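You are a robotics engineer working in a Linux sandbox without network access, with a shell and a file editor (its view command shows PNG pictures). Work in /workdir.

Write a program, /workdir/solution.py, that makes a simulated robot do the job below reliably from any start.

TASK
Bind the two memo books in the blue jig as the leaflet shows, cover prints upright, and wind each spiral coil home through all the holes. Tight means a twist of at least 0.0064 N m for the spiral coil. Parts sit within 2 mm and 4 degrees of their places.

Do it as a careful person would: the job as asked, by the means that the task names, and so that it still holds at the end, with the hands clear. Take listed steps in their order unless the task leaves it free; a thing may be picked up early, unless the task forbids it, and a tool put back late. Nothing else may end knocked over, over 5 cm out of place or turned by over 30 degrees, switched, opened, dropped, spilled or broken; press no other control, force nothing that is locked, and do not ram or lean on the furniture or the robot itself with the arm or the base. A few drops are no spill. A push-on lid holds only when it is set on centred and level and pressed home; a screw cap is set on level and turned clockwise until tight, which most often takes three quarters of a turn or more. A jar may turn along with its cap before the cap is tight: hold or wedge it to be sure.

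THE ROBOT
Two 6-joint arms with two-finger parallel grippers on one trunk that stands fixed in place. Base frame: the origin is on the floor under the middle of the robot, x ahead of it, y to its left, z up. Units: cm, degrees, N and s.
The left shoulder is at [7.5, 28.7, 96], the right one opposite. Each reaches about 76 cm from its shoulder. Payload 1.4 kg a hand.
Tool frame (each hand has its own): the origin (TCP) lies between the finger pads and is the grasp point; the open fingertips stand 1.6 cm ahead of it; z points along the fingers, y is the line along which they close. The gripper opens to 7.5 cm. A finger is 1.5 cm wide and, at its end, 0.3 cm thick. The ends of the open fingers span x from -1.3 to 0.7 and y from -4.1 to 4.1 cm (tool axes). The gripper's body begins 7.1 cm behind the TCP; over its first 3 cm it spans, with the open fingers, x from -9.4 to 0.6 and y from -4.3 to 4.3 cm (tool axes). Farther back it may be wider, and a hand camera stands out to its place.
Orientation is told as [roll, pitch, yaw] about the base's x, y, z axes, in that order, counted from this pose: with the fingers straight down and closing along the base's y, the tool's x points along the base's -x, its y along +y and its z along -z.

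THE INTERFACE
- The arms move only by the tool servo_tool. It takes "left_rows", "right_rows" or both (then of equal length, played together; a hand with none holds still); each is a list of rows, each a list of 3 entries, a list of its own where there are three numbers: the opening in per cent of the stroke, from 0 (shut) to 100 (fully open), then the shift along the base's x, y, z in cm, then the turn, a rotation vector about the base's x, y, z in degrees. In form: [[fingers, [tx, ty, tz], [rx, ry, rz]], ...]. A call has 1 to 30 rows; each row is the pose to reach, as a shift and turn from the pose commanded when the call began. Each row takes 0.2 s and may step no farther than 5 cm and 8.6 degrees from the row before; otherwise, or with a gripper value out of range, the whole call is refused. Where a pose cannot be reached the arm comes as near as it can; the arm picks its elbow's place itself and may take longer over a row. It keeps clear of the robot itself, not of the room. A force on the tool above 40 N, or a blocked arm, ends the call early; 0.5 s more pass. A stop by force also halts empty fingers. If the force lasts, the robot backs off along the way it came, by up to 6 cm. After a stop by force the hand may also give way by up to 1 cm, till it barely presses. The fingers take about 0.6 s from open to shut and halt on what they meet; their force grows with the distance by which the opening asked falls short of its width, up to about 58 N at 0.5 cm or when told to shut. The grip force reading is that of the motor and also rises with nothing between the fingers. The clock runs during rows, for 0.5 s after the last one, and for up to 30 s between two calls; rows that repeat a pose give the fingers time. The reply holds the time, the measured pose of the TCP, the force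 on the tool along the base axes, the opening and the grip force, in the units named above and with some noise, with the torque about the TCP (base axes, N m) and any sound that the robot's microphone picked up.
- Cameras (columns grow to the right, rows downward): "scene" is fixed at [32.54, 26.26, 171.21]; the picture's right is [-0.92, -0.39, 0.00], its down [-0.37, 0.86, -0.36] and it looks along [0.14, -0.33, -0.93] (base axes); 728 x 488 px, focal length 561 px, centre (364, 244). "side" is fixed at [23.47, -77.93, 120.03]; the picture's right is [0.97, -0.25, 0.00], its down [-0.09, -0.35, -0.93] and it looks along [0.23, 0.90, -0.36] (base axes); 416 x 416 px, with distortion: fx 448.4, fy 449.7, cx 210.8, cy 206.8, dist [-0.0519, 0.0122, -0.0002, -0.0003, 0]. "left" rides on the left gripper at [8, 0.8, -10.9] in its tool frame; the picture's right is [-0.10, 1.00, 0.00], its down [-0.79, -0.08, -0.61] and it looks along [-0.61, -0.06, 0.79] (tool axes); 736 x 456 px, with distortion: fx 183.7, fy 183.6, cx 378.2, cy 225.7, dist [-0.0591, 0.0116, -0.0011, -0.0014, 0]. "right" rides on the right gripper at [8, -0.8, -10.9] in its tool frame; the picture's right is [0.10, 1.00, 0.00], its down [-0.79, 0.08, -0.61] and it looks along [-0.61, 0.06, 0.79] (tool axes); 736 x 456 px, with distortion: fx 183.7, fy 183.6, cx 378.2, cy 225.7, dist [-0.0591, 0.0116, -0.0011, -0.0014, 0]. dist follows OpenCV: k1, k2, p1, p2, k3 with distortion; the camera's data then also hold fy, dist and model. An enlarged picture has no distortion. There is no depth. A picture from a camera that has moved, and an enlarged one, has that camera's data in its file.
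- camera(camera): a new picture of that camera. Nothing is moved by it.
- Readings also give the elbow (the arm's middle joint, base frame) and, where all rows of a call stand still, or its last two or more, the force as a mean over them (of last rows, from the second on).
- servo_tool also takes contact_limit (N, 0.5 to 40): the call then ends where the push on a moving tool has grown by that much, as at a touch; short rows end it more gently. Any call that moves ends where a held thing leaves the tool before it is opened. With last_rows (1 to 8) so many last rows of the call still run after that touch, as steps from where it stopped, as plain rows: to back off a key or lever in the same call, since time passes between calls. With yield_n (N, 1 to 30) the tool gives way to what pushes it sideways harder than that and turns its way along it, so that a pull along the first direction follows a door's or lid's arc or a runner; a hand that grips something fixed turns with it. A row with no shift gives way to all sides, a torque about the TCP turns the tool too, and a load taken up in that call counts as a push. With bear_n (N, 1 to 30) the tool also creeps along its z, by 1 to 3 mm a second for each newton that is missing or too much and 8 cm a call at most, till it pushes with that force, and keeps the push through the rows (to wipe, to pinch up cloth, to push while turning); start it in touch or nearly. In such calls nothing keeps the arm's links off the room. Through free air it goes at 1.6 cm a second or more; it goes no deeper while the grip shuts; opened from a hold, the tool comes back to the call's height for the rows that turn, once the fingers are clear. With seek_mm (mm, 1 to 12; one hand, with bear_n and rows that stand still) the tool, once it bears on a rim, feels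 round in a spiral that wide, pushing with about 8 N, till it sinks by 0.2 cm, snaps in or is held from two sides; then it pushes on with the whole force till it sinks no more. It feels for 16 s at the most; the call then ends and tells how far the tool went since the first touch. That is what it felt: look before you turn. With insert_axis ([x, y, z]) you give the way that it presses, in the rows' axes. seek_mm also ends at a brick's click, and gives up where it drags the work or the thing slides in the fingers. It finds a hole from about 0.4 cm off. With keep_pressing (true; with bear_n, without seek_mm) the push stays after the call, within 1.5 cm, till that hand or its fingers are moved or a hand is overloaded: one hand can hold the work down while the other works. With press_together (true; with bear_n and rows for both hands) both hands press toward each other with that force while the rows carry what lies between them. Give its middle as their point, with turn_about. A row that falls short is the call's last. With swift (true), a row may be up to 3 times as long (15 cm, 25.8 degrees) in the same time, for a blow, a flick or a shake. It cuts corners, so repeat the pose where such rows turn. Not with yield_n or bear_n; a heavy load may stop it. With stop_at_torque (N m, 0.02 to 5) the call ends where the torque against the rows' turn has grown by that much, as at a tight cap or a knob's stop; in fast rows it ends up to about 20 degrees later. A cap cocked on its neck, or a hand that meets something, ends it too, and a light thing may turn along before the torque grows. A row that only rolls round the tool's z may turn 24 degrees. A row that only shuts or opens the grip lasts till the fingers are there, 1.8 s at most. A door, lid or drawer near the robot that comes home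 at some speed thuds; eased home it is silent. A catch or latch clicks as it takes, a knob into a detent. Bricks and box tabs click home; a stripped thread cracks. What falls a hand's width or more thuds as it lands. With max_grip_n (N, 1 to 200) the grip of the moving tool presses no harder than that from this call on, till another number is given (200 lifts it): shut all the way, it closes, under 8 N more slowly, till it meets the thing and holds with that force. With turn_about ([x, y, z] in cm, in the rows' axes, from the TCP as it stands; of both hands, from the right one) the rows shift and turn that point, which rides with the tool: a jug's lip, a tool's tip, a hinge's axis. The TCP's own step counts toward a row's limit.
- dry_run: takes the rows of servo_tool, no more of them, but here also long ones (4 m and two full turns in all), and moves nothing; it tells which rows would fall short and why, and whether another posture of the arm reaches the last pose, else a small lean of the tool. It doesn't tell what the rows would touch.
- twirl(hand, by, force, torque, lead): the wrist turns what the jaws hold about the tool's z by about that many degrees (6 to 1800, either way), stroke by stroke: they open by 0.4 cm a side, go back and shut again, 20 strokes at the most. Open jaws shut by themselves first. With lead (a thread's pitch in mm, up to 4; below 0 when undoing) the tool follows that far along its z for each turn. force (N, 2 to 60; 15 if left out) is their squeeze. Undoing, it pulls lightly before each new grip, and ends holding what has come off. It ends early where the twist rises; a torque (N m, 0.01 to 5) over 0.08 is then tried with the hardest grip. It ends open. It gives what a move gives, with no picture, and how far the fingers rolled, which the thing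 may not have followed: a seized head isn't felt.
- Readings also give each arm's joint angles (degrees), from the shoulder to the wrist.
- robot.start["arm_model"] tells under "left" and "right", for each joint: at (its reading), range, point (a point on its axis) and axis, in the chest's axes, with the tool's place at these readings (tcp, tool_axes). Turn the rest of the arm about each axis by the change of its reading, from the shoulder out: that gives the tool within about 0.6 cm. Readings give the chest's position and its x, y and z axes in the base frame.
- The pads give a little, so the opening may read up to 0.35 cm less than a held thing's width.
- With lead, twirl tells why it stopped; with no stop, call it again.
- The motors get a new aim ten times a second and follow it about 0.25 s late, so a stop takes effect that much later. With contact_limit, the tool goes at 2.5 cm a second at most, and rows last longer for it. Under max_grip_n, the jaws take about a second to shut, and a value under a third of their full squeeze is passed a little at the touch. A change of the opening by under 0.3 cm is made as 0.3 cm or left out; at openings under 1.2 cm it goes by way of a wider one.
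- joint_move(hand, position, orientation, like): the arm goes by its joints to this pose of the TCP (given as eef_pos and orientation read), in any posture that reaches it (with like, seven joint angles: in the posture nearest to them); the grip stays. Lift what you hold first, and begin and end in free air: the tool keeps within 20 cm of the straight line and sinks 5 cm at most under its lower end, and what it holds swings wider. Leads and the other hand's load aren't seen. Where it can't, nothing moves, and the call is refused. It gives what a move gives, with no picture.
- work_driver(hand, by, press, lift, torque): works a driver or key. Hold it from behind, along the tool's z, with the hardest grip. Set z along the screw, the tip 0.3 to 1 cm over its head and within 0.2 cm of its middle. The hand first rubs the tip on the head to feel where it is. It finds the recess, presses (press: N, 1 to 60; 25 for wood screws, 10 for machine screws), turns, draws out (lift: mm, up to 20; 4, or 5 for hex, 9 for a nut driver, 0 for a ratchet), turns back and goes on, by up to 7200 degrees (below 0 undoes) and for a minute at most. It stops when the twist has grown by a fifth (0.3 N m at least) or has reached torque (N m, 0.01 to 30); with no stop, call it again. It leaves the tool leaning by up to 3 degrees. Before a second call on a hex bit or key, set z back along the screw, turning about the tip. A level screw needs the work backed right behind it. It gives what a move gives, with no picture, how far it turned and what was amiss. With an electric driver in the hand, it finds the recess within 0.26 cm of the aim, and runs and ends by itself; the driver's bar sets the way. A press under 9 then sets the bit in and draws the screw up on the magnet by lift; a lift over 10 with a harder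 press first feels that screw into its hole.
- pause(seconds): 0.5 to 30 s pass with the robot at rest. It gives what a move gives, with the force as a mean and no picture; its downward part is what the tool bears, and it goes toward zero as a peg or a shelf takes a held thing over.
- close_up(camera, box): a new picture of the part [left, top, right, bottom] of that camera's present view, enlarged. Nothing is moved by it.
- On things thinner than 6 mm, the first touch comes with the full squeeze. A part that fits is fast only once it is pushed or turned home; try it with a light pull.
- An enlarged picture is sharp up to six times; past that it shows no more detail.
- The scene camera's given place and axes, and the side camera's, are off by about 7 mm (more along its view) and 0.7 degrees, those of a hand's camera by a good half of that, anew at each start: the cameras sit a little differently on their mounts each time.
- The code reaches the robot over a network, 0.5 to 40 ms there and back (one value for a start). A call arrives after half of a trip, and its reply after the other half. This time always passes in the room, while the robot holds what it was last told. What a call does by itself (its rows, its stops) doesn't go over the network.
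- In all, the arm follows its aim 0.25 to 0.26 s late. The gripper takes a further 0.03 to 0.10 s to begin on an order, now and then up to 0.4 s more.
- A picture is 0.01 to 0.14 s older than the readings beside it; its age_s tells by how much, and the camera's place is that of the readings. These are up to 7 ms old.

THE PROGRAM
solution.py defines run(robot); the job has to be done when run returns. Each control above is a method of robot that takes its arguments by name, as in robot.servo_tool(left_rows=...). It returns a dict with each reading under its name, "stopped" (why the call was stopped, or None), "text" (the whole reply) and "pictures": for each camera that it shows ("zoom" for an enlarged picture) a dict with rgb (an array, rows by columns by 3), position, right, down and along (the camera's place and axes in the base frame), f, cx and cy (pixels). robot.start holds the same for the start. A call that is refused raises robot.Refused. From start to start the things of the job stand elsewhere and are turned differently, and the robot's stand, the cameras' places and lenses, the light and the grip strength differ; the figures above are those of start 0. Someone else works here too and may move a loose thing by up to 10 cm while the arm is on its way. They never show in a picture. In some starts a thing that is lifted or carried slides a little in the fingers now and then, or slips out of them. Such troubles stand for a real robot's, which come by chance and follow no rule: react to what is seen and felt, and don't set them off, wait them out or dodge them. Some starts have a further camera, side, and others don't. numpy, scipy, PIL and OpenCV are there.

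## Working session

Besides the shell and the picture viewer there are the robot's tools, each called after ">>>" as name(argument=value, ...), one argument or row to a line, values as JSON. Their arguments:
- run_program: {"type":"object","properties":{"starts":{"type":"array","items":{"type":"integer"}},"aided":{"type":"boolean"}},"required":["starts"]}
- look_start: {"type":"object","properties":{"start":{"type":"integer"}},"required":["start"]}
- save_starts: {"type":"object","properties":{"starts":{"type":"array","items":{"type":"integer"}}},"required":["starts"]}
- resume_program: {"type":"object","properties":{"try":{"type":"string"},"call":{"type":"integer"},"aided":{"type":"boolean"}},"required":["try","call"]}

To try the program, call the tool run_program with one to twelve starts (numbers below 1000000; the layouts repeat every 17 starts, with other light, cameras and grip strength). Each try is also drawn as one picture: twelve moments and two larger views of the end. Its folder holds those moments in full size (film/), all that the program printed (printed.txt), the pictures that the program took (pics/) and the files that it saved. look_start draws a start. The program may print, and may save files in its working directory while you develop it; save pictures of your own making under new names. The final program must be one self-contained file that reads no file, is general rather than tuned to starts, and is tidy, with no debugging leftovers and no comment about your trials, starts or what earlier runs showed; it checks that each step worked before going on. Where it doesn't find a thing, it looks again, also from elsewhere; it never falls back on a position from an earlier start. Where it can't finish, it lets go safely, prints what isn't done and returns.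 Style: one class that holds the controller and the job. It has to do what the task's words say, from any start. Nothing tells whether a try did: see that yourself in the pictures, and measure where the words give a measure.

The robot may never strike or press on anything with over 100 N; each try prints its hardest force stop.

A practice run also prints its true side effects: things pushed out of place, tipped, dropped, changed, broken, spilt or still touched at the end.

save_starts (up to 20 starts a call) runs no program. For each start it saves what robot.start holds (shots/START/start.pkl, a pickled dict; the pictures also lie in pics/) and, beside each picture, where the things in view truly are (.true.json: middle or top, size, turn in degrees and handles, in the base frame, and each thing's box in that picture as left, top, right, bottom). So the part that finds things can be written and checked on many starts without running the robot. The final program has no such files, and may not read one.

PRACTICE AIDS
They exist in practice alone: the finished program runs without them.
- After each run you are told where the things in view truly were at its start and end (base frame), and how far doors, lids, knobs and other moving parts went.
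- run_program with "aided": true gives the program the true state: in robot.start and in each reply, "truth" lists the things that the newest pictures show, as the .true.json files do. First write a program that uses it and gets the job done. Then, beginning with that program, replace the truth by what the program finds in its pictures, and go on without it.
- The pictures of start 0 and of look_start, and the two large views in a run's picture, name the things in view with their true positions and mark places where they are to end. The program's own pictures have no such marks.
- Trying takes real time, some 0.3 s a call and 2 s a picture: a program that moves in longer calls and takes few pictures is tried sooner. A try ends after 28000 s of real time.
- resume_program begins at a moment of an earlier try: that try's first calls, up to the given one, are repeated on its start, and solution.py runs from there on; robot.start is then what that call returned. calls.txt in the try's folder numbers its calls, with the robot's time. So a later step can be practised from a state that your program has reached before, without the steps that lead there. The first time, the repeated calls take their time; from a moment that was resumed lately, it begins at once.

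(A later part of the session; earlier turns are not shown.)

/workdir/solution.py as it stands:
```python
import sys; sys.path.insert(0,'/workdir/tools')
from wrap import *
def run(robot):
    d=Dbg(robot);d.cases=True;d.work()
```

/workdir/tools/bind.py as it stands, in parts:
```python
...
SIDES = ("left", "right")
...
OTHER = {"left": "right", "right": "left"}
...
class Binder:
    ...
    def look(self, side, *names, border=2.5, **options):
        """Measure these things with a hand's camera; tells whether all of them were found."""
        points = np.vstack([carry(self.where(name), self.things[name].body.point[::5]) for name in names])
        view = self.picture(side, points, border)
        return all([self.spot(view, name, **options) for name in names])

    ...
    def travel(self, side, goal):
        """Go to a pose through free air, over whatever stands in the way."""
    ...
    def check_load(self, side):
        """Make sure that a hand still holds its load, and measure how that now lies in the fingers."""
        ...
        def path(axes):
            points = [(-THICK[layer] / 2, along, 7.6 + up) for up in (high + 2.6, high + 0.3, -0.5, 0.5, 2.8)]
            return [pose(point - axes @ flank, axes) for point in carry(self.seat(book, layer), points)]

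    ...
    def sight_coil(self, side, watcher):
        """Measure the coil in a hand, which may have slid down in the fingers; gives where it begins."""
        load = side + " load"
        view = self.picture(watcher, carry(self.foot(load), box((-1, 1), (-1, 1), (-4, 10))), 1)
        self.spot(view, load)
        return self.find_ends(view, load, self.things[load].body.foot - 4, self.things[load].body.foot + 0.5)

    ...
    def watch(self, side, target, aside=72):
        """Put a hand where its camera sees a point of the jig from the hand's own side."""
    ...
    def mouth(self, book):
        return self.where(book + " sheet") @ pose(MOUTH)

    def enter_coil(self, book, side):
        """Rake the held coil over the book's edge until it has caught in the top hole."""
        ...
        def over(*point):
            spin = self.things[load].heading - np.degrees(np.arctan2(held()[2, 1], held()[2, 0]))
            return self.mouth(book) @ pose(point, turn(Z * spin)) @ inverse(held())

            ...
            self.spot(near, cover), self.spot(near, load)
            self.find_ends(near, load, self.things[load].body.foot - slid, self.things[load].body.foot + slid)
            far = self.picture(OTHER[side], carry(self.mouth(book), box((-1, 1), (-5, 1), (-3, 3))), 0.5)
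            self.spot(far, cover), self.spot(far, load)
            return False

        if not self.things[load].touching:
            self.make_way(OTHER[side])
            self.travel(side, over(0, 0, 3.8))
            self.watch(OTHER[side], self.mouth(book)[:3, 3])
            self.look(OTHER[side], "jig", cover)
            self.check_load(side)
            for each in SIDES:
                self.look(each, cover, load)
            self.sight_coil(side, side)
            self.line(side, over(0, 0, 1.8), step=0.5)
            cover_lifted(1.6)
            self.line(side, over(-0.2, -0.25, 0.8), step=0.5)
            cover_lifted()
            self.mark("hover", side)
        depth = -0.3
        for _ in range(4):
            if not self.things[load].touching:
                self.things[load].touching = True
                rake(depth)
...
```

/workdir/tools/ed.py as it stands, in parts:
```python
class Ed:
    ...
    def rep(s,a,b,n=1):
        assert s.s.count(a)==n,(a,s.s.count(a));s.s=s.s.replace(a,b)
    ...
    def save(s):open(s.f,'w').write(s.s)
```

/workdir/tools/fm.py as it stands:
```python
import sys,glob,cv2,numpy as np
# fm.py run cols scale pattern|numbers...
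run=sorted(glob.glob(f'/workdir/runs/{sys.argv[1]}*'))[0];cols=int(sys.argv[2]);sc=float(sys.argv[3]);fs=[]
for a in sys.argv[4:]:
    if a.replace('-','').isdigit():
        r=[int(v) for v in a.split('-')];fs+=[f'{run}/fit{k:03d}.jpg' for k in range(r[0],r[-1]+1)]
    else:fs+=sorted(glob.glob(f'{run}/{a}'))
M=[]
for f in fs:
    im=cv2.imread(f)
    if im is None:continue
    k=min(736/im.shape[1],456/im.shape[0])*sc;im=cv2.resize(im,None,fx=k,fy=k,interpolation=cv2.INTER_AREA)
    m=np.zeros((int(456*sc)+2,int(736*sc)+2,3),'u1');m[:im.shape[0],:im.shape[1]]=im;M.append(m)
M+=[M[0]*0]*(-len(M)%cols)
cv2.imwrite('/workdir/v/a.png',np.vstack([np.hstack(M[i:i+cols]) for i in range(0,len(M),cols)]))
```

```bash
cd /workdir; cat tools/wrap.py; cat tools/cases.py; cat tools/build.py; ls runs/088_start120 | head -80
```

```text
import pickle, time, os
import bind
from bind import *
np.set_printoptions(precision=2,suppress=True,linewidth=220)
LOG=open('log.txt','w',buffering=1)
import builtins
def print(*a):builtins.print(*a,file=LOG)
KEEP=('arms','things','slots','x','cov','taken','laid','pegged','n','k')
class Dbg(Binder):
    n=0;k=0;cases=False;truthful=False;skew=0;J=None
    def __init__(s,robot,state=None):
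        if state is None:super().__init__(robot)
        else:
            s.robot=robot;s.__dict__.update(pickle.load(open(state,'rb')));s.now.update(robot.start)
    def call(s,name,**a):
        s.n+=1;r=super().call(name,**a)
        if r.get('stopped') or any(w in r['text'] for w in('sound','hear','thud','click','crack','microph')):print('   call',s.n,name,'STOP',r.get('stopped'),r['text'][-200:])
        for l in r['text'].split('\n'):
            if 'reach' in l or 'left the' in l or 'slip' in l:print('   call',s.n,name,'SHORT',l)
        return r
    def note(s,*a):
        if a[0]=='TROUBLE':builtins.print('call',s.n,*a)
        print('  ',*[np.round(v,2) if isinstance(v,(float,np.floating)) else v for v in a])
    def note_fit(s,view,body,T0,T,hiding,v,G,share,surprise,good):
        s.k+=1;im=((view.rgb/255.)**.75*255).astype('u1')
        if s.cases:pickle.dump(({**view.__dict__,'log':None,'soft':None,'rgb':cv2.imencode('.png',view.rgb)[1]},body,T0,T,hiding,s.search,next((n for n,t in s.things.items() if t.body is body),'other')),open(f'case{s.k:03d}.pkl','wb'))
        for TT,col in((T0,(255,255,0)),(T,(255,0,0) if good else (255,0,255))):
            for u,w in edge_points(view,body,TT,hiding,600 if TT is T else 150)[1]:cv2.circle(im,(int(round(u)),int(round(w))),1,col,-1)
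        cv2.putText(im,str(s.k),(5,25),0,.9,(255,255,255),2)
        cv2.imwrite(f'fit{s.k:03d}.jpg',im[...,::-1])
        name=next((n for n,t in s.things.items() if t.body is body),'other')
        print(f'   fit{s.k} {view.side[0]} {name}',v,'sd',np.sqrt(np.diag(np.linalg.inv(G+np.eye(6)*.05))),f'share {share:.2f} surprise {surprise:.0f}','' if good else 'BAD')
    def save(s):
        pickle.dump({k:v for k,v in s.__dict__.items() if k not in('robot','note_fit') and not callable(v)}|{'now':{k:v for k,v in s.now.items() if k!='pictures'}},open(f'state{s.n}.pkl','wb'))
    def mark(s,what,side):
        print(f'== {what} {side} call {s.n} t={s.now["time"]}');s.save()
        if what=='try' and 'truth' in s.now:print('      true',s.sheets(side))
    def sheets(s,side):
        J=np.r_[np.round((s.where('jig')[:2,3]-(2,-.5))/5)*5+(2,-.5),74];T=pose(J)@station(1 if side=='left' else 0)
        b=carry(inverse(s.trough(side))@s.where(side+' load'),(0,0,3.8))-[0,6.4,3.8]
        for t in s.now.get('truth',[]):
            c=carry(inverse(T),t['centre'])-[0,6.4,3.8]
            if t['name']==('back board','squared block','ruled block','front cover')[s.laid[side]] and abs(c[0])<5 and abs(c[1])<4:return c,'belief',b
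    def peek(s,what,side,name='jig'):
        v=s.picture(OTHER[side],carry(s.trough(side),box((-2,1),(-1,15),(0,12))),1)
        cv2.imwrite(f'peek{s.n:03d}_{what}.jpg',v.rgb[...,::-1])
        J=s.where('jig')[:3,3]
        for t in s.now.get('truth',[]):
            if np.abs(np.array(t['centre'][:2])-s.trough(side)[:2,3]-[0,7]).max()<8:print('      truth',t['name'],t['centre'],t.get('yaw'),t.get('tilt'))
    def snap(s,side,name,points,border=1.):
        v=s.picture(side,points,border);cv2.imwrite(name+'.png',v.rgb[...,::-1])
        pickle.dump((v,s.camera(side),s.tool(side),{n:s.where(n) for n in s.things},s.now.get('truth')),open(name+'.pkl','wb'));return v
    def truth(s,word='coil'):
        for t in s.now.get('truth',[]):
            if word in t['name']:print('      truth',{k:v for k,v in t.items() if k!='box'})
    def fix(s):
        for n,a in s.arms.items():
            a.stuck=getattr(a,'stuck',np.zeros(6))
            if not hasattr(a,'links'):a.read=None;a.links=s.motors(n)
        s.doubted=getattr(s,'doubted',set())
        for t in s.things.values():
            if not hasattr(t.body,'wire'):t.body.wire=0
            if not hasattr(t.body,'plain'):t.body.plain=len(t.body.planes)<2
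        for n in SIDES:
            t=s.things.get(n+' load')
            if t and not t.body.wire:t.body=solid(sheet_parts(n,s.laid[n]),.09,True)
        return s
    def tr(s,tag,side='left',pic=False):
        if pic:s.peek2(tag,side)
        y=s.trough(side)[1,3]+7;o=''
        for t in s.now.get('truth',[]):
            if abs(t['centre'][1]-y-(6 if 'coil' in t['name'] else 0))<4 and t['centre'][0]>s.trough(side)[0,3]-4 and t['name'] in('spiral coil','front cover','back board'):o+=f" {t['name'][:2]} {t['centre']} {t['yaw']} {t['tilt']}"
        print(tag,s.n,o,'| F',s.now[side+'_ft_force'],'w',s.now[side+'_opening'],s.now[side+'_gripper_force'])
    def peek2(s,tag,side):
        v=s.picture(OTHER[side],carry(s.trough(side),box((-2,1),(8,15),(0,17))),1)
        cv2.imwrite(f'peek{s.n:03d}_{tag}.jpg',v.rgb[...,::-1])
    def rel(s,side='left',J=None):
        if 'truth' not in s.now:return ''
        J=np.r_[np.round((s.where('jig')[:2,3]-(2,-.5))/5)*5+(2,-.5),74] if s.J is None else s.J
        """true coil bottom in the true trough frame (assuming it leans as the trough)"""
        T=pose(J)@station(1 if side=='left' else 0);o=''
        for t in s.now.get('truth',[]):
            c=carry(inverse(T),t['centre'])
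            if t['name']=='spiral coil' and abs(c[1]-12.75)<4 and abs(c[0])<4:o+=f"coil {c-4.9*Z} yaw {t['yaw']} tilt {t['tilt']}"
        for t in s.now.get('truth',[]):
            c=carry(inverse(T),t['centre'])
            if t['name'] in('back board','front cover') and abs(c[1]-6.4)<4 and abs(c[0])<4:o+=f" | {t['name'][0]} {c-[0,6.35,3.8]} {t['tilt']}"
        return o
    def tr(s,tag,side='left',hand='left',pic=True):
        if pic:s.peek2(tag,side,hand)
        b=gap(s.trough(side),s.where(hand+' load')) if hand+' load' in s.things else ''
        print(f'{tag:8s}',s.n,s.rel(side),'\n        belief',b,'F',s.now[hand+'_ft_force'],'w',s.now[hand+'_opening'])
    def peek2(s,tag,side,hand='left'):
        v=s.picture(OTHER[hand],carry(s.trough(side),box((-2,1),(10,15),(4,12))),1)
        cv2.imwrite(f'peek{s.n:03d}_{tag}.jpg',v.rgb[...,::-1])
    def at(s,up,az,x=-.62,y=12.8,side='left',hand='left'):
        C=inverse(s.tool(hand))@s.where(hand+' load');f=C[:3,:3].T@Z;az0=np.degrees(np.arctan2(f[1],f[0]))
        return s.trough(side)@pose((x,y,7.6+up),turn(Z*(az-az0)))@inverse(C)
    def tip(s,hand='left'):return (inverse(s.tool(hand))@s.where(hand+' load'))[:3,3]
    def true(s,name,side='left',hand='left',pic=True):
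        if pic:s.picture(hand,carry(s.trough(side),box((-2,1),(0,15),(0,12))),1)
        T=pose(s.J)@station(1 if side=='left' else 0)
        for t in s.now.get('truth',[]):
            c=carry(inverse(T),t['centre'])
            if t['name']==name and abs(c[0])<4 and abs(c[1]-(12.75 if 'coil' in name else 6.4))<4:
                return np.r_[c-([0,0,4.9] if 'coil' in name else [0,6.35,3.8]),t['yaw'],t['tilt']]
        return np.zeros(5)*np.nan
    offsets=[(0,0),(-.12,0),(0,.12),(.12,0),(0,-.12),(0,0),(-.12,.12),(.12,.12),(.12,-.12),(-.12,-.12),(-.24,0),(.24,0),(0,.24),(0,-.24)]
    def probe(s,side,book,aimed,tip):
        if s.truthful:s.call('camera',camera=OTHER[side])
        print('   rake',s.n,aimed,tip,s.rel(book))
    def probe2(s,side,book,down):
        if 'truth' in s.now and down==0:s.picture(side,carry(s.trough(book),box((-2,1),(10,15),(4,12))),1)
        print('   wind',s.n,'down %.2f'%down,s.rel(book))
    def note_ends(s,view,place,heights,others,evidence,best,score):
        s.k+=1;pickle.dump((view,place,heights,others,s.now.get('truth')),open(f'ends{s.k:03d}.pkl','wb'));im=((view.rgb/255.)**.75*255).astype('u1')
        for p,k,h in zip(project(view,carry(place,helix(heights))),evidence,heights):
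            if k:cv2.circle(im,tuple(np.round(p).clip(-9,999).astype(int).tolist()),1,(0,255,0) if k>0 else (255,0,0) if k<-.2 else (0,0,255),-1)
        cv2.imwrite(f'fit{s.k:03d}.jpg',im[...,::-1]);print(f'   ends{s.k}',best[[0,-1]],'score %.0f'%score)
import pickle,glob,sys
sys.path.insert(0,'/workdir/tools')
import base
from base import *
np.set_printoptions(precision=2,suppress=True,linewidth=200)
def load(run,k,blur=0,noise=0):
    f=glob.glob(f'/workdir/runs/{run}*/case{k:03d}.pkl')
    if not f:return None
    v,body,T0,T,hiding,search,name=pickle.load(open(f[0],'rb'))
    rgb=cv2.imdecode(v['rgb'],1)
    if not hasattr(body,'plain'):body.plain=len(body.planes)<2
    if blur:rgb=np.clip(cv2.GaussianBlur(rgb.astype('f4'),(0,0),blur)+np.random.default_rng(k).normal(0,noise,rgb.shape),0,255).astype('u1')
    w=base.view_of(dict(rgb=rgb,right=X,down=Y,along=Z,position=[0,0,0],f=1,cx=0,cy=0))
    for n in('place','dist','f','centre','size','table','side'):setattr(w,n,v[n])
    return Record(view=w,body=body,T0=T0,T=T,hiding=hiding,search=search,name=name,k=k)
def fit(c,T0=None):
    T0=c.T0 if T0 is None else T0
    pivot=pose(c.body.point.mean(0)*(1-(c.body.wire>0)*(X+Y)))
    v,G,share=base.settle([(c.view,c.body,lambda v:T0@pivot@nudge(v)@inverse(pivot),lambda v:c.hiding)],np.zeros(6),c.search)
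    return v,G,share,T0@pivot@nudge(v)@inverse(pivot)
def show(c,T,name='/workdir/v/a.png',scale=2,crop=None,ret=False):
    point,pixel,normal,sides=base.edge_points(c.view,c.body,T,c.hiding,450)
    off,w=base.edge_peaks(c.view,pixel,normal,sides,6)
    im=cv2.resize(((c.view.rgb/255.)**.8*255).astype('u1'),None,fx=scale,fy=scale,interpolation=cv2.INTER_CUBIC)
    tot=(w*np.exp(-.5*(off/.9)**2)).sum(1)
    for p,n,o,ww,t in zip(pixel,normal,off,w,tot):
        q=lambda p:tuple(np.round((p+.5)*scale-.5).astype(int).tolist())
        cv2.circle(im,q(p),2,(0,255,0) if t>.15 else (255,0,0),-1)
        if t<=.15 and ww[0]>.15:cv2.line(im,q(p),q(p+o[0]*n),(255,255,0),1)
    if crop:im=im[crop[1]*scale:crop[3]*scale,crop[0]*scale:crop[2]*scale]
    if ret:return im
    cv2.imwrite(name,im[...,::-1])
import ast,re,sys
base=open('/workdir/tools/base.py').read();src=open('/workdir/tools/bind.py').read().replace('from base import *\n','')
HOOKS={'note','mark','note_fit','note_ends','probe','probe2'}
drop=set()
for n in ast.walk(ast.parse(src)):
    if isinstance(n,ast.FunctionDef) and n.name in HOOKS:drop|=set(range(n.lineno,n.end_lineno+2))
    if isinstance(n,ast.Expr) and isinstance(n.value,ast.Call) and getattr(n.value.func,'attr','') in HOOKS:drop|=set(range(n.lineno,n.end_lineno+1))
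    if isinstance(n,ast.Assign) and getattr(n.targets[0],'attr','')=='search':drop.add(n.lineno)
src='\n'.join(l for k,l in enumerate(src.split('\n'),1) if k not in drop)
head='''"""Bind two memo books in the blue jig: stack the sheets in its troughs, then wind a spiral coil into each.

The hands' cameras measure the jig, the parts and the arms' own errors by fitting edge models to
their pictures; one Kalman filter holds all of it, and every move is worked out from that belief."""

'''
out=head+base+'\n\n# ---------------------------------------------------------------- the job\n'+src+'\n\ndef run(robot):\n    Binder(robot).work()\n'
ast.parse(out);open(sys.argv[1] if sys.argv[1:] else '/workdir/solution.py','w').write(out);print(out.count('\n'),'lines')
calls.txt
case001.pkl
case002.pkl
case003.pkl
case004.pkl
case005.pkl
case006.pkl
case007.pkl
case008.pkl
case009.pkl
case010.pkl
case011.pkl
case012.pkl
case013.pkl
case014.pkl
case015.pkl
case016.pkl
case017.pkl
case018.pkl
case019.pkl
case020.pkl
case021.pkl
case022.pkl
case023.pkl
case024.pkl
case025.pkl
case026.pkl
case027.pkl
case028.pkl
case029.pkl
case030.pkl
case031.pkl
case032.pkl
case033.pkl
case034.pkl
case035.pkl
case036.pkl
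case037.pkl
case038.pkl
case039.pkl
case040.pkl
case041.pkl
case042.pkl
case043.pkl
case044.pkl
case045.pkl
case046.pkl
case047.pkl
case048.pkl
case049.pkl
case050.pkl
case051.pkl
case052.pkl
case053.pkl
case054.pkl
case055.pkl
case056.pkl
case057.pkl
case058.pkl
case059.pkl
case060.pkl
case061.pkl
case062.pkl
case063.pkl
case064.pkl
case065.pkl
case066.pkl
case067.pkl
case068.pkl
case069.pkl
case070.pkl
case071.pkl
case072.pkl
case073.pkl
case074.pkl
case075.pkl
case076.pkl
case077.pkl
case078.pkl
case079.pkl
```

```bash
cd /workdir; grep -n "picked" runs/088_start120/log.txt; awk '/picked left/{c++} c>=2' runs/088_start120/log.txt | head -70 | cut -c1-220
```

```text
328:== picked left call 303 t=514.5
429:== picked left call 394 t=753.9
== picked left call 394 t=753.9
   travel right room 11.33 need 2.0 0 0 q [ 20.5  -12.71 109.34  57.87  96.22   6.07]
   travel left room 1.71 need 1.56 0 4 q [28.53 67.31 20.   70.07 92.38 14.73]
   watch 0.02 [72, 12, 8]
   travel right room 5.69 need 2.0 0 0 q [ 14.36  24.92 109.34  -2.92  41.21 -37.18]
   fit216 r jig [ 0.14  0.04  0.18 -0.03 -0.56 -0.04] sd [0.01 0.04 0.03 0.08 0.24 0.06] share 0.72 surprise 1 
   fit217 r right sheet [ 0.04 -0.01  0.02  0.   -0.53 -0.23] sd [1.05 2.09 0.27 0.87 0.62 3.26] share 0.60 surprise 3 
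   fit218 r jig [0. 0. 0. 0. 0. 0.] sd [4.47 4.47 4.47 4.47 4.47 4.47] share 0.00 surprise 0 BAD
   fit219 r left load [ 0.11  0.13  0.27 -0.11 -0.13  0.14] sd [0.25 0.49 0.06 1.13 0.99 4.47] share 0.77 surprise 0 
   fit220 r left load [ 0.12  0.15  0.27 -0.13 -0.06  0.16] sd [0.25 0.5  0.06 1.13 0.99 4.47] share 0.80 surprise 0 BAD
   fit221 l right sheet [-0.09  0.38 -0.63  0.94  0.61  0.84] sd [0.23 0.14 0.17 1.   1.24 1.17] share 0.72 surprise 3 
   fit222 l left load [-0.   -0.01  0.01  0.1  -0.    0.  ] sd [0.04 0.05 0.01 0.77 0.56 4.47] share 0.75 surprise 0 
   fit223 r right sheet [ 0.02 -0.   -0.01 -0.   -0.17 -0.15] sd [1.09 2.19 0.29 0.94 0.78 3.39] share 0.61 surprise 1 
   fit224 r left load [-0.04 -0.04  0.08  0.16 -0.1   0.05] sd [1.17 2.25 0.35 3.73 3.59 4.47] share 0.22 surprise 1 BAD
   fit225 l left load [-0.01  0.01  0.   -0.19 -0.12 -0.  ] sd [0.03 0.03 0.01 0.51 0.37 4.47] share 0.85 surprise 0 
   ends226 [-0.21 -0.21] score 300
   edge 7.5 [0.06 0.17 1.69]
   second fit 0.15 0.64 0.99 [ 1.25 -0.39  0.72 -0.74 -1.48 -0.44]
   fit227 l right sheet [ 1.25 -0.39  0.72 -0.74 -1.48 -0.44] sd [0.22 0.07 0.17 0.32 1.18 0.46] share 0.99 surprise 17 
   fit228 l left load [ 0.01  0.01  0.   -0.11 -0.01 -0.  ] sd [0.05 0.04 0.02 0.43 0.33 4.46] share 0.83 surprise 0 
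   ends229 [-0.24 -0.2 ] score 110
   fit230 r right sheet [ 0.02 -0.01  0.04  0.09 -0.01  0.  ] sd [1.09 2.22 0.29 0.92 0.41 3.39] share 0.66 surprise 2 
   fit231 r left load [-0.19  0.06  0.09  0.14 -0.25  0.21] sd [0.67 1.28 0.06 4.07 3.05 4.47] share 0.12 surprise 4 BAD
   edge 7.76 [-0.15 -0.02  0.64]
   fit232 l right sheet [ 0.02  0.    0.01 -0.09  0.06 -0.14] sd [3.7  1.19 2.21 1.24 3.81 2.07] share 1.00 surprise 0 
   fit233 l left load [-0.    0.    0.01 -0.05  0.03 -0.  ] sd [0.04 0.03 0.02 0.37 0.29 4.46] share 0.85 surprise 0 
   ends234 [-0.23 -0.21] score 114
   fit235 r right sheet [ 0.02 -0.    0.04  0.04  0.01 -0.02] sd [1.1  2.23 0.29 0.92 0.41 3.39] share 0.66 surprise 2 
   fit236 r left load [-0.17  0.06  0.11  0.06 -0.2   0.11] sd [0.63 1.17 0.07 4.28 3.17 4.47] share 0.09 surprise 4 BAD
== hover left call 409 t=776.8
   rake 413 -0.3 [-0.11 -0.2   0.54] 
   rake 414 0.55 [-0.08 -0.15  0.54] 
   rake 415 -0.55 [-0.04 -0.25  0.59] 
   rake 416 0.8520661762761101 [0.02 0.12 0.52] 
   rake 417 -0.5676924392190146 [ 0.04 -0.14  0.63] 
   rake 418 0.9642716442942413 [0.12 0.2  0.53] 
   rake 419 -0.6672155051686667 [ 0.15 -0.09  0.59] 
   rake 420 1.0169535392070994 [0.41 0.49 0.56] 
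   rake 421 -0.7967975804976449 [0.51 0.04 0.61] 
   rake 422 0.8682943525122845 [0.52 0.32 0.53] 
   rake 423 -1.0197015637489861 [ 0.34 -0.64 -0.2 ] 
   edge 7.84 [ 0.33 -0.65  0.78]
   fit237 l right sheet [ 0.01 -0.08  0.11 -0.12 -0.06 -0.2 ] sd [3.68 1.1  2.3  1.18 3.92 1.88] share 1.00 surprise 1 
   fit238 l left load [-0.    0.    0.02  0.15  0.34 -0.  ] sd [0.06 0.04 0.02 0.41 0.35 4.46] share 0.85 surprise 1 
   ends239 [-0.26 -0.21] score 99
   fit240 r right sheet [-0.02  0.01  0.02  0.09  0.26  0.17] sd [1.09 2.29 0.28 0.89 0.39 3.39] share 0.67 surprise 2 
   fit241 r left load [-0.16  0.06  0.1   0.03 -0.2   0.06] sd [0.5  0.92 0.06 4.01 2.43 4.47] share 0.14 surprise 3 BAD
   rake 430 -0.33999999999999997 [-0.18 -0.26  0.46] 
   rake 431 0.55 [-0.07  0.05  0.45] 
   rake 432 -0.55 [-0.02 -0.06  0.53] 
   rake 433 0.7107609910774312 [0.02 0.06 0.44] 
   rake 434 -0.7040019463769732 [0.11 0.02 0.51] 
   rake 435 0.8656604169812862 [0.17 0.03 0.46] 
   rake 436 -0.9115310582852029 [ 0.37 -0.11  0.55] 
   rake 437 1.0427783883286974 [0.41 0.52 0.49] 
   rake 438 -1.0280856676686687 [ 0.42 -0.25  0.53] 
   rake 439 0.871476626562056 [0.54 0.43 0.48] 
   rake 440 -1.0468794915859962 [ 0.33 -0.61 -0.45] 
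   edge 7.66 [ 0.38 -0.67  0.66]
   fit242 l right sheet [-0.04 -0.03 -0.05  0.05  0.01  0.05] sd [3.68 1.1  2.29 1.19 3.9  1.92] share 1.00 surprise 1 
   fit243 l left load [ 0.02 -0.    0.01  0.26  0.64 -0.  ] sd [0.06 0.04 0.02 0.42 0.35 4.46] share 0.80 surprise 1 
   ends244 [-0.26 -0.22] score 97
   fit245 r right sheet [-0.1   0.1  -0.02 -0.02 -0.37  0.02] sd [1.09 2.34 0.28 0.87 0.42 3.34] share 0.65 surprise 6 
   fit246 r left load [-0.08  0.04  0.06 -0.01 -0.11  0.02] sd [0.51 0.92 0.05 3.62 2.42 4.47] share 0.14 surprise 1 BAD
   rake 447 -0.54 [-0.2  -0.31  0.44] 
   rake 448 0.55 [-0.1  -0.31  0.42] 
   rake 449 -0.55 [-0.09 -0.37  0.53] 
   rake 450 0.9599882329827306 [-0.01 -0.08  0.44] 
   rake 451 -0.4890921977378908 [-0.02 -0.32  0.52] 
   rake 452 1.1 [0.18 0.12 0.45] 
```

```bash
cd /workdir/tools; cp bind.py bind_v12.py; cp base.py base_v6.py; python3 - <<'E'
from ed import Ed
e=Ed('bind.py')
e.rep('''            self.travel(side, over(0, 0, 3.8))
            self.watch(OTHER[side], self.mouth(book)[:3, 3])
            self.look(OTHER[side], "jig", cover)
            self.check_load(side)
            for each in SIDES:
                self.look(each, cover, load)
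            self.sight_coil(side, side)
''','''            self.travel(side, over(0, 0, 3.8))
            self.watch(OTHER[side], self.mouth(book)[:3, 3])
            for each in (OTHER[side], side):
                self.look(each, "jig", cover)
            self.sight_coil(side, side)
            self.check_load(side)
            for each in (side, OTHER[side]):
                self.look(each, cover, load)
''')
e.save()
E
cat > /workdir/solution.py <<'E'
import sys; sys.path.insert(0,'/workdir/tools')
from wrap import *
def run(robot):
    d=Dbg(robot,'/workdir/runs/088_start120/state394.pkl').fix();d.cases=True;d.truthful=True
    d.enter_coil('right','left')
E
cat ed.py
```

```text
class Ed:
    def __init__(s,f):s.f='/workdir/tools/'+f;s.s=open(s.f).read()
    def rep(s,a,b,n=1):
        assert s.s.count(a)==n,(a,s.s.count(a));s.s=s.s.replace(a,b)
    def span(s,a,b,new):
        i=s.s.index(a);j=s.s.index(b,i) if b else len(s.s);s.s=s.s[:i]+new+s.s[j:]
    def save(s):open(s.f,'w').write(s.s)
```

>>> resume_program(
  try="088_start120",
  call=394,
  aided=true,
)

```text
start 120: the program crashed; ended at 841 s after 64 calls; force stops 0; side effects: w coil is still touched; picture: runs/089_start120/film.png
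truly, at the start (base frame, cm): back board middle [42.8, 25.0, 78.4], turned -96.0 degrees; squared block middle [39.3, 25.4, 78.4], turned -96.0 degrees; ruled block middle [35.7, 25.8, 78.4], turned -96.0 degrees; front cover middle [32.1, 26.2, 78.4], turned -96.0 degrees; back board middle [40.2, -16.8, 78.4], turned -93.0 degrees; squared block middle [36.6, -16.6, 78.4], turned -93.0 degrees; ruled block middle [33.0, -16.5, 78.4], turned -93.0 degrees; front cover middle [29.4, -16.3, 78.4], turned -93.0 degrees; spiral coil middle [36.4, 12.4, 80.1], turned -113.0 degrees; spiral coil middle [33.3, 5.0, 80.1], turned -113.0 degrees; sheet rack middle [37.5, 25.6, 75.3], turned -96.0 degrees; peg board middle [34.8, 8.7, 76.1], turned -113.0 degrees; sheet rack middle [34.8, -16.6, 75.3], turned -93.0 degrees; type galley middle [41.5, -70.5, 74.4], turned -90.0 degrees; parts bin middle [12.0, 59.0, 109.3], turned 0.0 degrees
truly, at the end (base frame, cm): back board middle [52.4, 12.1, 79.3], turned -90.0 degrees; squared block middle [52.1, 12.0, 79.4], turned -90.0 degrees; ruled block middle [51.7, 12.0, 79.5], turned -90.0 degrees; front cover middle [51.4, 12.0, 79.6], turned -90.0 degrees; back board middle [52.4, -3.4, 79.3], turned -90.0 degrees; squared block middle [52.1, -3.4, 79.4], turned -90.0 degrees; ruled block middle [51.7, -3.4, 79.5], turned -90.0 degrees; front cover middle [51.4, -3.3, 79.6], turned -90.0 degrees; spiral coil middle [52.3, 18.4, 81.0], turned -98.0 degrees; spiral coil middle [54.1, 2.7, 89.2], turned -85.0 degrees; leaflet middle [66.7, -4.8, 87.3], turned -87.0 degrees; sheet rack middle [34.9, -16.6, 75.3], turned -93.0 degrees; peg board middle [35.0, 8.6, 76.1], turned -113.0 degrees; sheet rack middle [37.3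, 25.6, 75.3], turned -96.0 degrees
Traceback (most recent call last):
  File "solution.py", line 5, in run
    d.enter_coil('right','left')
    ~~~~~~~~~~~~^^^^^^^^^^^^^^^^
  File "/workdir/tools/bind.py", line 911, in enter_coil
    raise RuntimeError("the coil doesn't catch in the %s book" % book)
RuntimeError: the coil doesn't catch in the right book
```

```bash
cd /workdir; head -60 runs/089_start120/log.txt | cut -c1-240; export OMP_NUM_THREADS=1; python3 tools/fm.py 089 3 0.6 216-227
```

```text
   travel right room 11.33 need 2.0 0 0 q [ 20.5  -12.71 109.34  57.87  96.22   6.07]
   travel left room 1.71 need 1.56 0 4 q [28.53 67.31 20.   70.07 92.38 14.73]
   watch 0.02 [72, 12, 8]
   travel right room 5.69 need 2.0 0 0 q [ 14.36  24.92 109.34  -2.92  41.21 -37.18]
   fit216 r jig [ 0.19  0.04  0.19 -0.04 -0.55 -0.1 ] sd [0.01 0.04 0.03 0.08 0.23 0.06] share 0.74 surprise 1 
   fit217 r right sheet [ 0.04 -0.01  0.02  0.   -0.53 -0.22] sd [1.05 2.08 0.27 0.88 0.62 3.26] share 0.61 surprise 3 
   fit218 l jig [ 0.83 -0.33  1.81 -1.13 -1.89 -0.08] sd [0.01 0.01 0.03 0.1  0.33 0.04] share 0.89 surprise 14 
   fit219 l right sheet [ 0.03  0.05  0.    0.1   0.1  -0.1 ] sd [0.22 0.12 0.12 0.74 1.2  1.12] share 0.90 surprise 1 
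   fit220 l left load [-0.    0.01  0.   -0.15 -0.13 -0.  ] sd [0.03 0.03 0.01 0.51 0.37 4.47] share 0.85 surprise 0 
   ends221 [-0.25 -0.21] score 298
   fit222 r jig [0.   0.   0.01 0.06 0.03 0.06] sd [0.27 1.58 0.43 1.3  2.34 0.93] share 0.54 surprise 0 
   fit223 r left load [ 0.12 -0.04  0.17 -0.05  0.1  -0.02] sd [0.21 0.37 0.02 1.   0.93 4.47] share 0.86 surprise 3 
   fit224 l right sheet [-0.07  0.06 -0.15  0.13 -0.16 -0.19] sd [0.22 0.12 0.12 0.75 1.21 1.1 ] share 0.87 surprise 22 
   fit225 l left load [-0.06  0.03 -0.11 -0.09 -0.04  0.  ] sd [0.04 0.04 0.01 0.67 0.51 4.47] share 0.76 surprise 8 
   fit226 r right sheet [ 0.01 -0.   -0.01 -0.06 -0.24 -0.08] sd [1.08 2.16 0.29 0.93 0.73 3.36] share 0.62 surprise 1 
   fit227 r left load [-0.01  0.02 -0.03 -0.06  0.04  0.01] sd [1.08 1.86 0.05 3.   3.16 4.47] share 0.21 surprise 1 BAD
   edge 8.1 [-0.16  0.4   1.4 ]
   fit228 l right sheet [ 0.11 -0.09  0.33 -0.23 -0.41  0.02] sd [3.6  1.3  2.31 1.35 3.74 2.09] share 1.00 surprise 1 
   fit229 l left load [-0.03  0.01 -0.04 -0.09  0.07  0.  ] sd [0.04 0.03 0.02 0.39 0.3  4.46] share 0.85 surprise 2 
   ends230 [-0.3  -0.22] score 118
   fit231 r right sheet [-0.01  0.    0.02  0.01 -0.27  0.08] sd [1.1  2.24 0.3  0.93 0.42 3.41] share 0.66 surprise 1 
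   fit232 r left load [-0.21  0.1   0.2   0.    0.22 -0.02] sd [1.02 1.68 0.05 3.49 3.09 4.47] share 0.14 surprise 5 BAD
   edge 6.32 [-0.13 -0.3   0.56]
   second fit 0.15 0.14 0.88 [-0.29  0.49 -0.66  0.41 -0.04 -0.39]
   fit233 l right sheet [-0.29  0.49 -0.66  0.41 -0.04 -0.39] sd [3.64 1.   2.4  1.21 4.02 1.85] share 0.88 surprise 15 
   fit234 l left load [-0.02  0.   -0.02 -0.01  0.02  0.  ] sd [0.04 0.03 0.02 0.37 0.29 4.46] share 0.84 surprise 1 
   ends235 [-0.26 -0.22] score 122
   fit236 r right sheet [ 0.01 -0.    0.03 -0.   -0.17  0.04] sd [1.09 2.23 0.3  0.93 0.42 3.39] share 0.67 surprise 1 
   fit237 r left load [ 0.1  -0.01 -0.3  -0.12 -0.16  0.34] sd [0.12 0.21 0.01 0.6  0.59 4.47] share 0.65 surprise 22 
== hover left call 410 t=776.1
   rake 413 -0.3 [-0.32 -0.26 -0.49] coil [-1.09 12.55  7.8 ] yaw -85.0 tilt 15 | b [-0.17  0.1   0.04] 15 | f [-1.21  0.1   0.07] 15
   rake 415 0.55 [-0.31  0.54 -0.51] coil [-1.12 13.35  7.9 ] yaw -85.0 tilt 14 | b [-0.17  0.1   0.04] 15 | f [-1.21  0.1   0.07] 15
   rake 417 -0.55 [-0.26 -0.49 -0.22] coil [-1.08 12.35  8.12] yaw -84.0 tilt 15 | b [-0.17  0.1   0.04] 15 | f [-1.21  0.1   0.07] 15
   edge 7.1 [-0.33 -0.53  0.72]
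   fit238 l right sheet [-0.05 -0.09 -0.   -0.26  0.03  0.11] sd [3.71 1.09 2.26 1.17 3.92 1.93] share 0.89 surprise 3 
   fit239 l left load [ 0.   -0.   -0.    0.    0.04  0.  ] sd [0.04 0.03 0.02 0.37 0.29 4.46] share 0.81 surprise 0 
   ends240 [-0.24 -0.2 ] score 121
   fit241 r right sheet [-0.01  0.   -0.    0.04 -0.05 -0.01] sd [1.1  2.25 0.3  0.93 0.42 3.38] share 0.66 surprise 0 
   fit242 r left load [-0.14  0.07 -0.16 -0.05 -0.01  0.19] sd [0.12 0.22 0.01 0.6  0.69 4.47] share 0.62 surprise 27 
   rake 424 -0.5 [-0.24 -0.21 -0.74] coil [-0.97 12.45  7.73] yaw -85.0 tilt 14 | b [-0.17  0.1   0.04] 15 | f [-1.21  0.1   0.07] 15
   rake 426 0.55 [-0.35  0.54 -0.79] coil [-1.07 13.25  7.7 ] yaw -85.0 tilt 14 | b [-0.17  0.1   0.04] 15 | f [-1.21  0.1   0.07] 15
   rake 428 -0.55 [-0.34 -0.43 -0.5 ] coil [-1.12 12.35  7.9 ] yaw -85.0 tilt 15 | b [-0.17  0.1   0.04] 15 | f [-1.21  0.1   0.07] 15
   edge 7.02 [-0.45 -0.44  0.56]
   fit243 l right sheet [-0.01  0.05 -0.1  -0.22  0.08  0.29] sd [3.73 1.06 2.24 1.16 3.92 1.94] share 0.92 surprise 4 
   fit244 l left load [ 0.05 -0.04  0.04  0.15  0.   -0.  ] sd [0.04 0.03 0.02 0.36 0.28 4.46] share 0.81 surprise 1 
   ends245 [-0.24 -0.2 ] score 120
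   fit246 r right sheet [-0.01  0.01  0.01  0.09 -0.02 -0.06] sd [1.1  2.27 0.3  0.93 0.41 3.37] share 0.66 surprise 0 
   fit247 r left load [-0.07  0.04 -0.15  0.04  0.03  0.14] sd [0.12 0.22 0.01 0.6  0.68 4.47] share 0.64 surprise 15 
   rake 435 -0.6 [-0.29 -0.18 -0.75] coil [-1.07 12.55  7.7 ] yaw -85.0 tilt 14 | b [-0.17  0.1   0.04] 15 | f [-1.21  0.1   0.07] 15
   rake 437 0.55 [-0.16  0.46 -0.71] coil [-0.97 13.25  7.73] yaw -85.0 tilt 14 | b [-0.17  0.1   0.04] 15 | f [-1.21  0.2   0.07] 15
   rake 439 -0.55 [-0.31 -0.37 -0.53] coil [-1.09 12.45  7.8 ] yaw -84.0 tilt 15 | b [-0.17  0.1   0.04] 15 | f [-1.21  0.2   0.07] 15
   edge 7.08 [-0.45 -0.37  0.57]
   fit248 l right sheet [ 0.01  0.05 -0.06 -0.24  0.06  0.24] sd [3.73 1.08 2.22 1.18 3.91 1.99] share 0.85 surprise 3 
   fit249 l left load [ 0.04 -0.02  0.03 -0.01  0.01 -0.  ] sd [0.04 0.03 0.02 0.36 0.28 4.46] share 0.82 surprise 1 
   ends250 [-0.24 -0.2 ] score 119
   fit251 r right sheet [-0.02  0.04  0.04  0.14  0.03 -0.04] sd [1.1  2.3  0.29 0.91 0.4  3.35] share 0.66 surprise 1 
   fit252 r left load [-0.06  0.04 -0.16  0.09  0.06  0.15] sd [0.12 0.22 0.01 0.6  0.64 4.47] share 0.65 surprise 16 
   rake 447 -0.6 [-0.23 -0.17 -0.74] coil [-0.95 12.65  7.63] yaw -85.0 tilt 14 | b [-0.17  0.1   0.04] 15 | f [-1.21  0.2   0.07] 15
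   rake 449 0.55 [-0.27  0.47 -0.76] coil [-1.04 13.35  7.61] yaw -85.0 tilt 14 | b [-0.17  0.1   0.04] 15 | f [-1.21  0.2   0.07] 15
   rake 451 -0.55 [-0.25 -0.43 -0.48] coil [-1.   12.45  7.83] yaw -84.0 tilt 15 | b [-0.17  0.1   0.04] 15 | f [-1.21  0.2   0.07] 15
```

View /workdir/v/a.png

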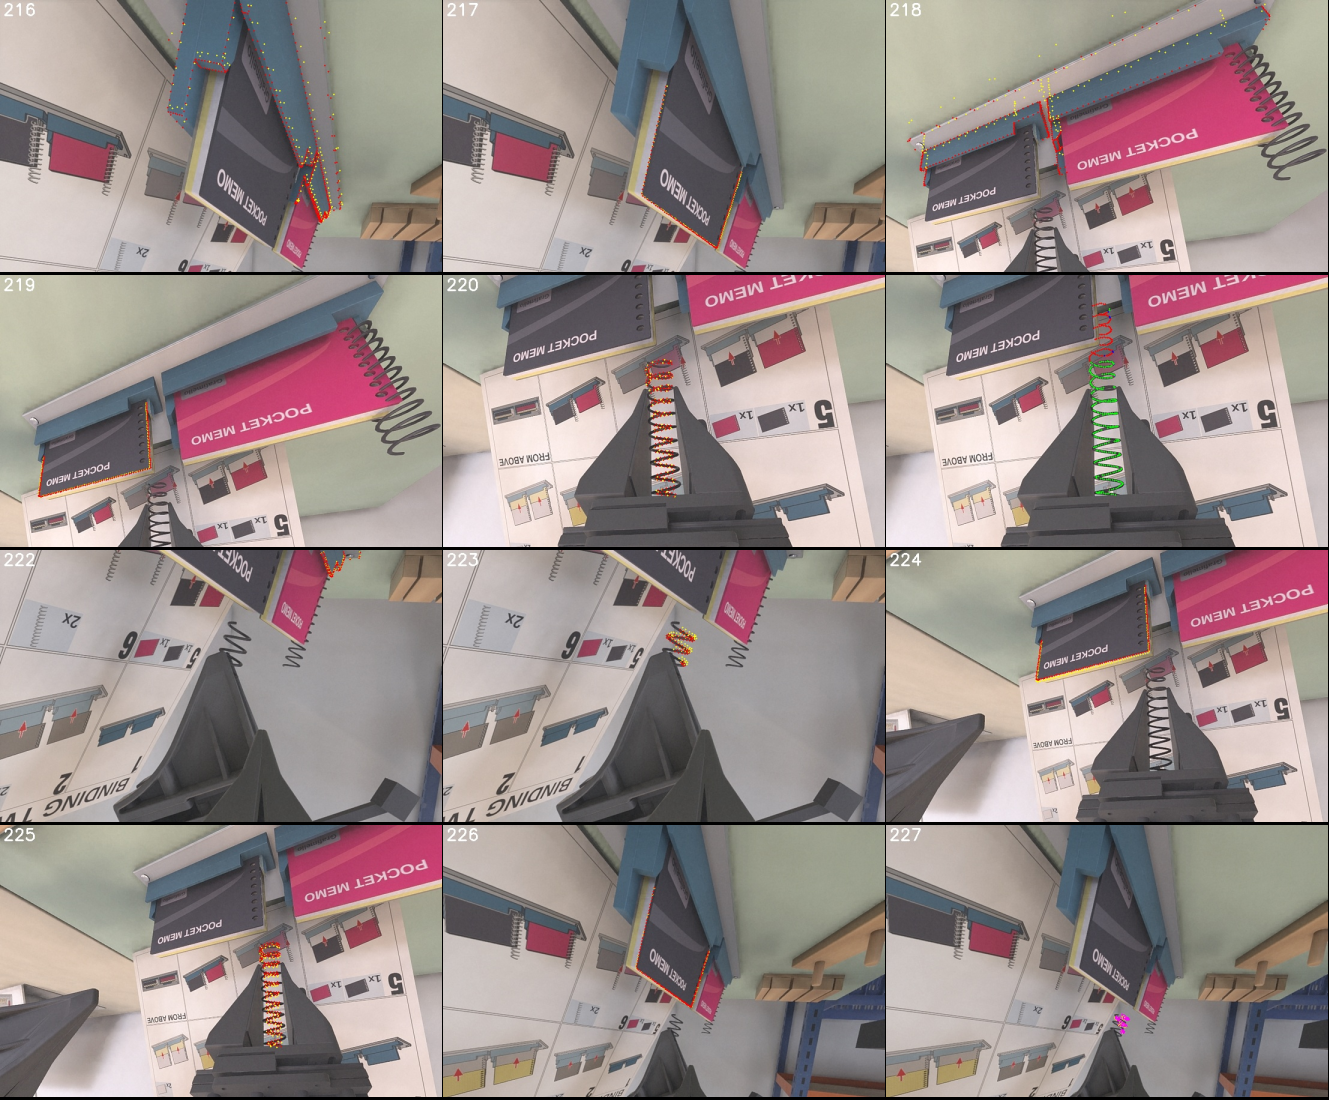

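```bash
cd /workdir; export OMP_NUM_THREADS=1; python3 tools/fm.py 089 2 0.95 223 228 232 233 237 238
```

```text
(no output)
```

View /workdir/v/a.png

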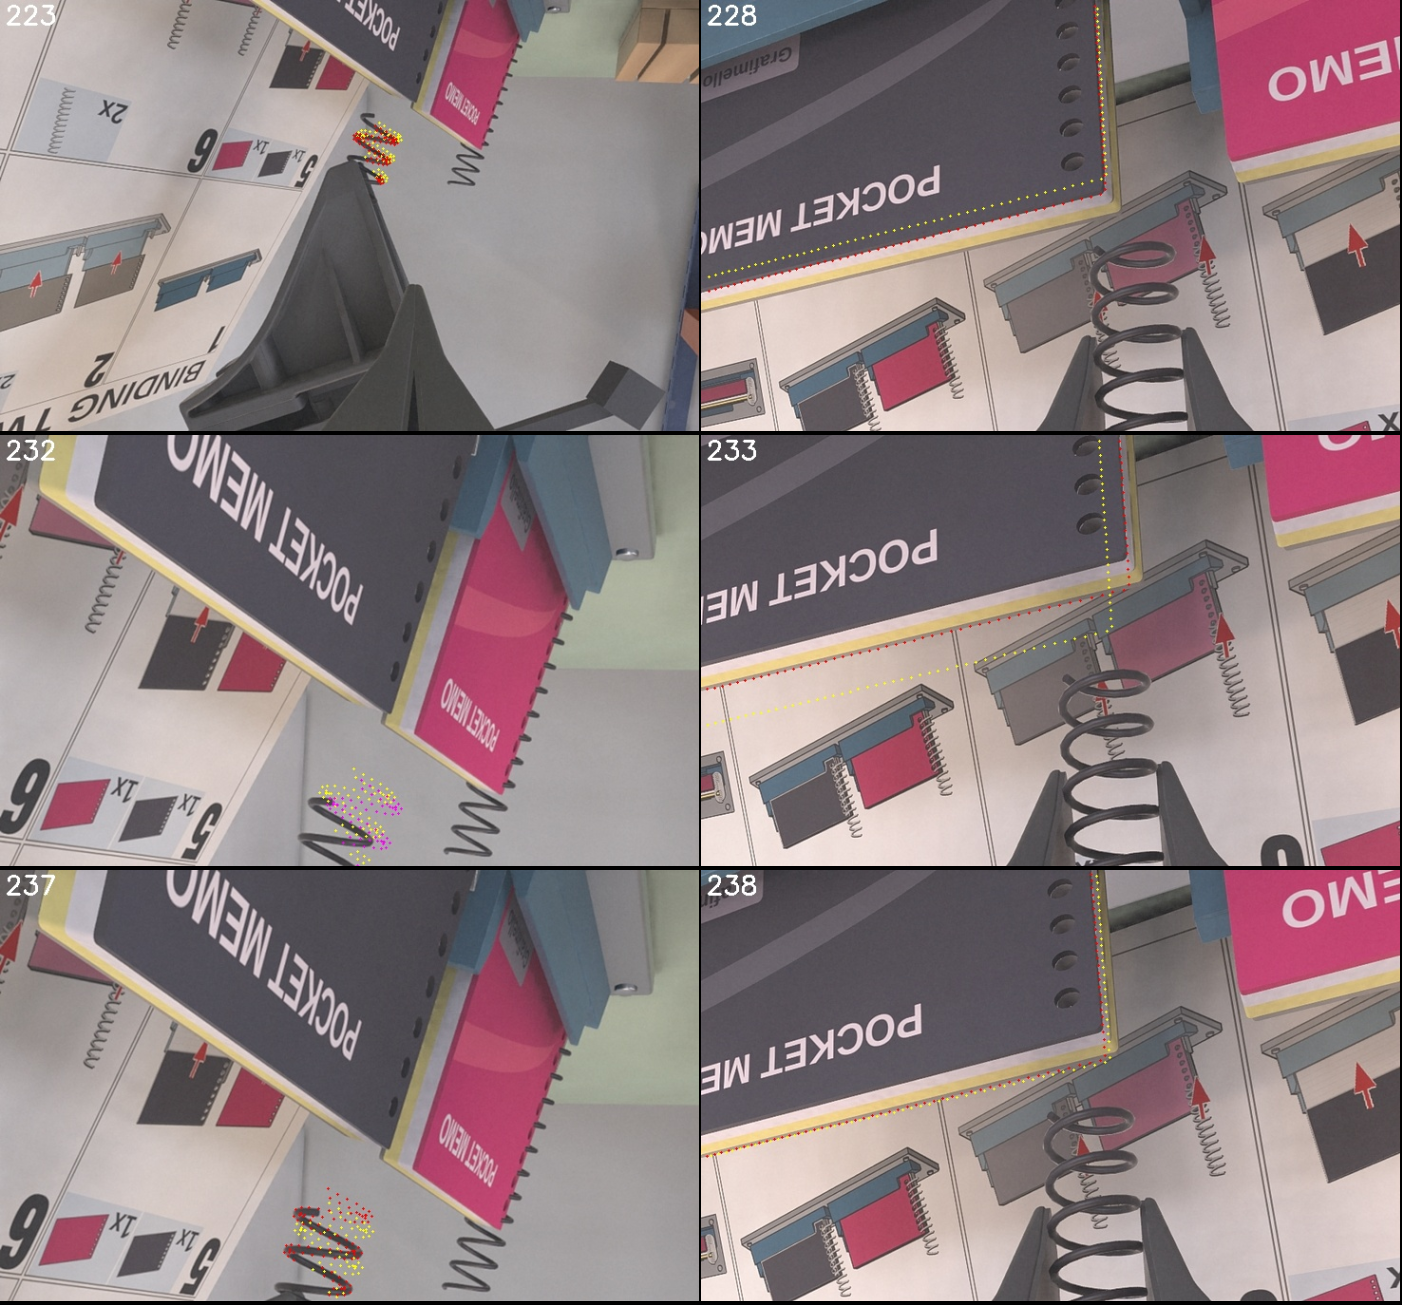

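```bash
cd /workdir; ls runs/089_start120 | grep -v -e case -e fit -e ends; sed -n 393,416p runs/089_start120/calls.txt | cut -c1-260; cat runs/089_start120/printed.txt | head; ls runs/089_start120/pics | head -30
```

```text
calls.txt
film
film.png
log.txt
pics
printed.txt
solution.py
state410.pkl
393 753.9 s servo_tool
394 754.0 s close_up
395 755.2 s servo_tool
396 762.5 s servo_tool
397 764.4 s servo_tool
398 770.4 s servo_tool
399 770.5 s close_up
400 770.9 s close_up
401 771.1 s close_up
402 771.3 s close_up
403 771.6 s close_up
404 771.9 s close_up
405 773.8 s servo_tool
406 773.8 s close_up
407 774.1 s close_up
408 776.1 s servo_tool
409 776.2 s close_up
410 776.5 s close_up
411 778.4 s servo_tool
412 780.8 s servo_tool
413 780.9 s camera
414 783.8 s servo_tool
415 783.9 s camera
416 787.4 s servo_tool
Traceback (most recent call last):
  File "solution.py", line 5, in run
    d.enter_coil('right','left')
    ~~~~~~~~~~~~^^^^^^^^^^^^^^^^
  File "/workdir/tools/bind.py", line 911, in enter_coil
    raise RuntimeError("the coil doesn't catch in the %s book" % book)
444_zoom.json
444_zoom.png
450_zoom.json
450_zoom.png
451_zoom.json
451_zoom.png
452_zoom.json
452_zoom.png
453_zoom.json
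453_zoom.png
454_zoom.json
454_zoom.png
455_zoom.json
455_zoom.png
457_zoom.json
457_zoom.png
458_zoom.json
458_zoom.png
460_zoom.json
460_zoom.png
461_zoom.json
461_zoom.png
464_right.json
464_right.png
466_right.json
466_right.png
468_right.json
468_right.png
470_zoom.json
470_zoom.png
```

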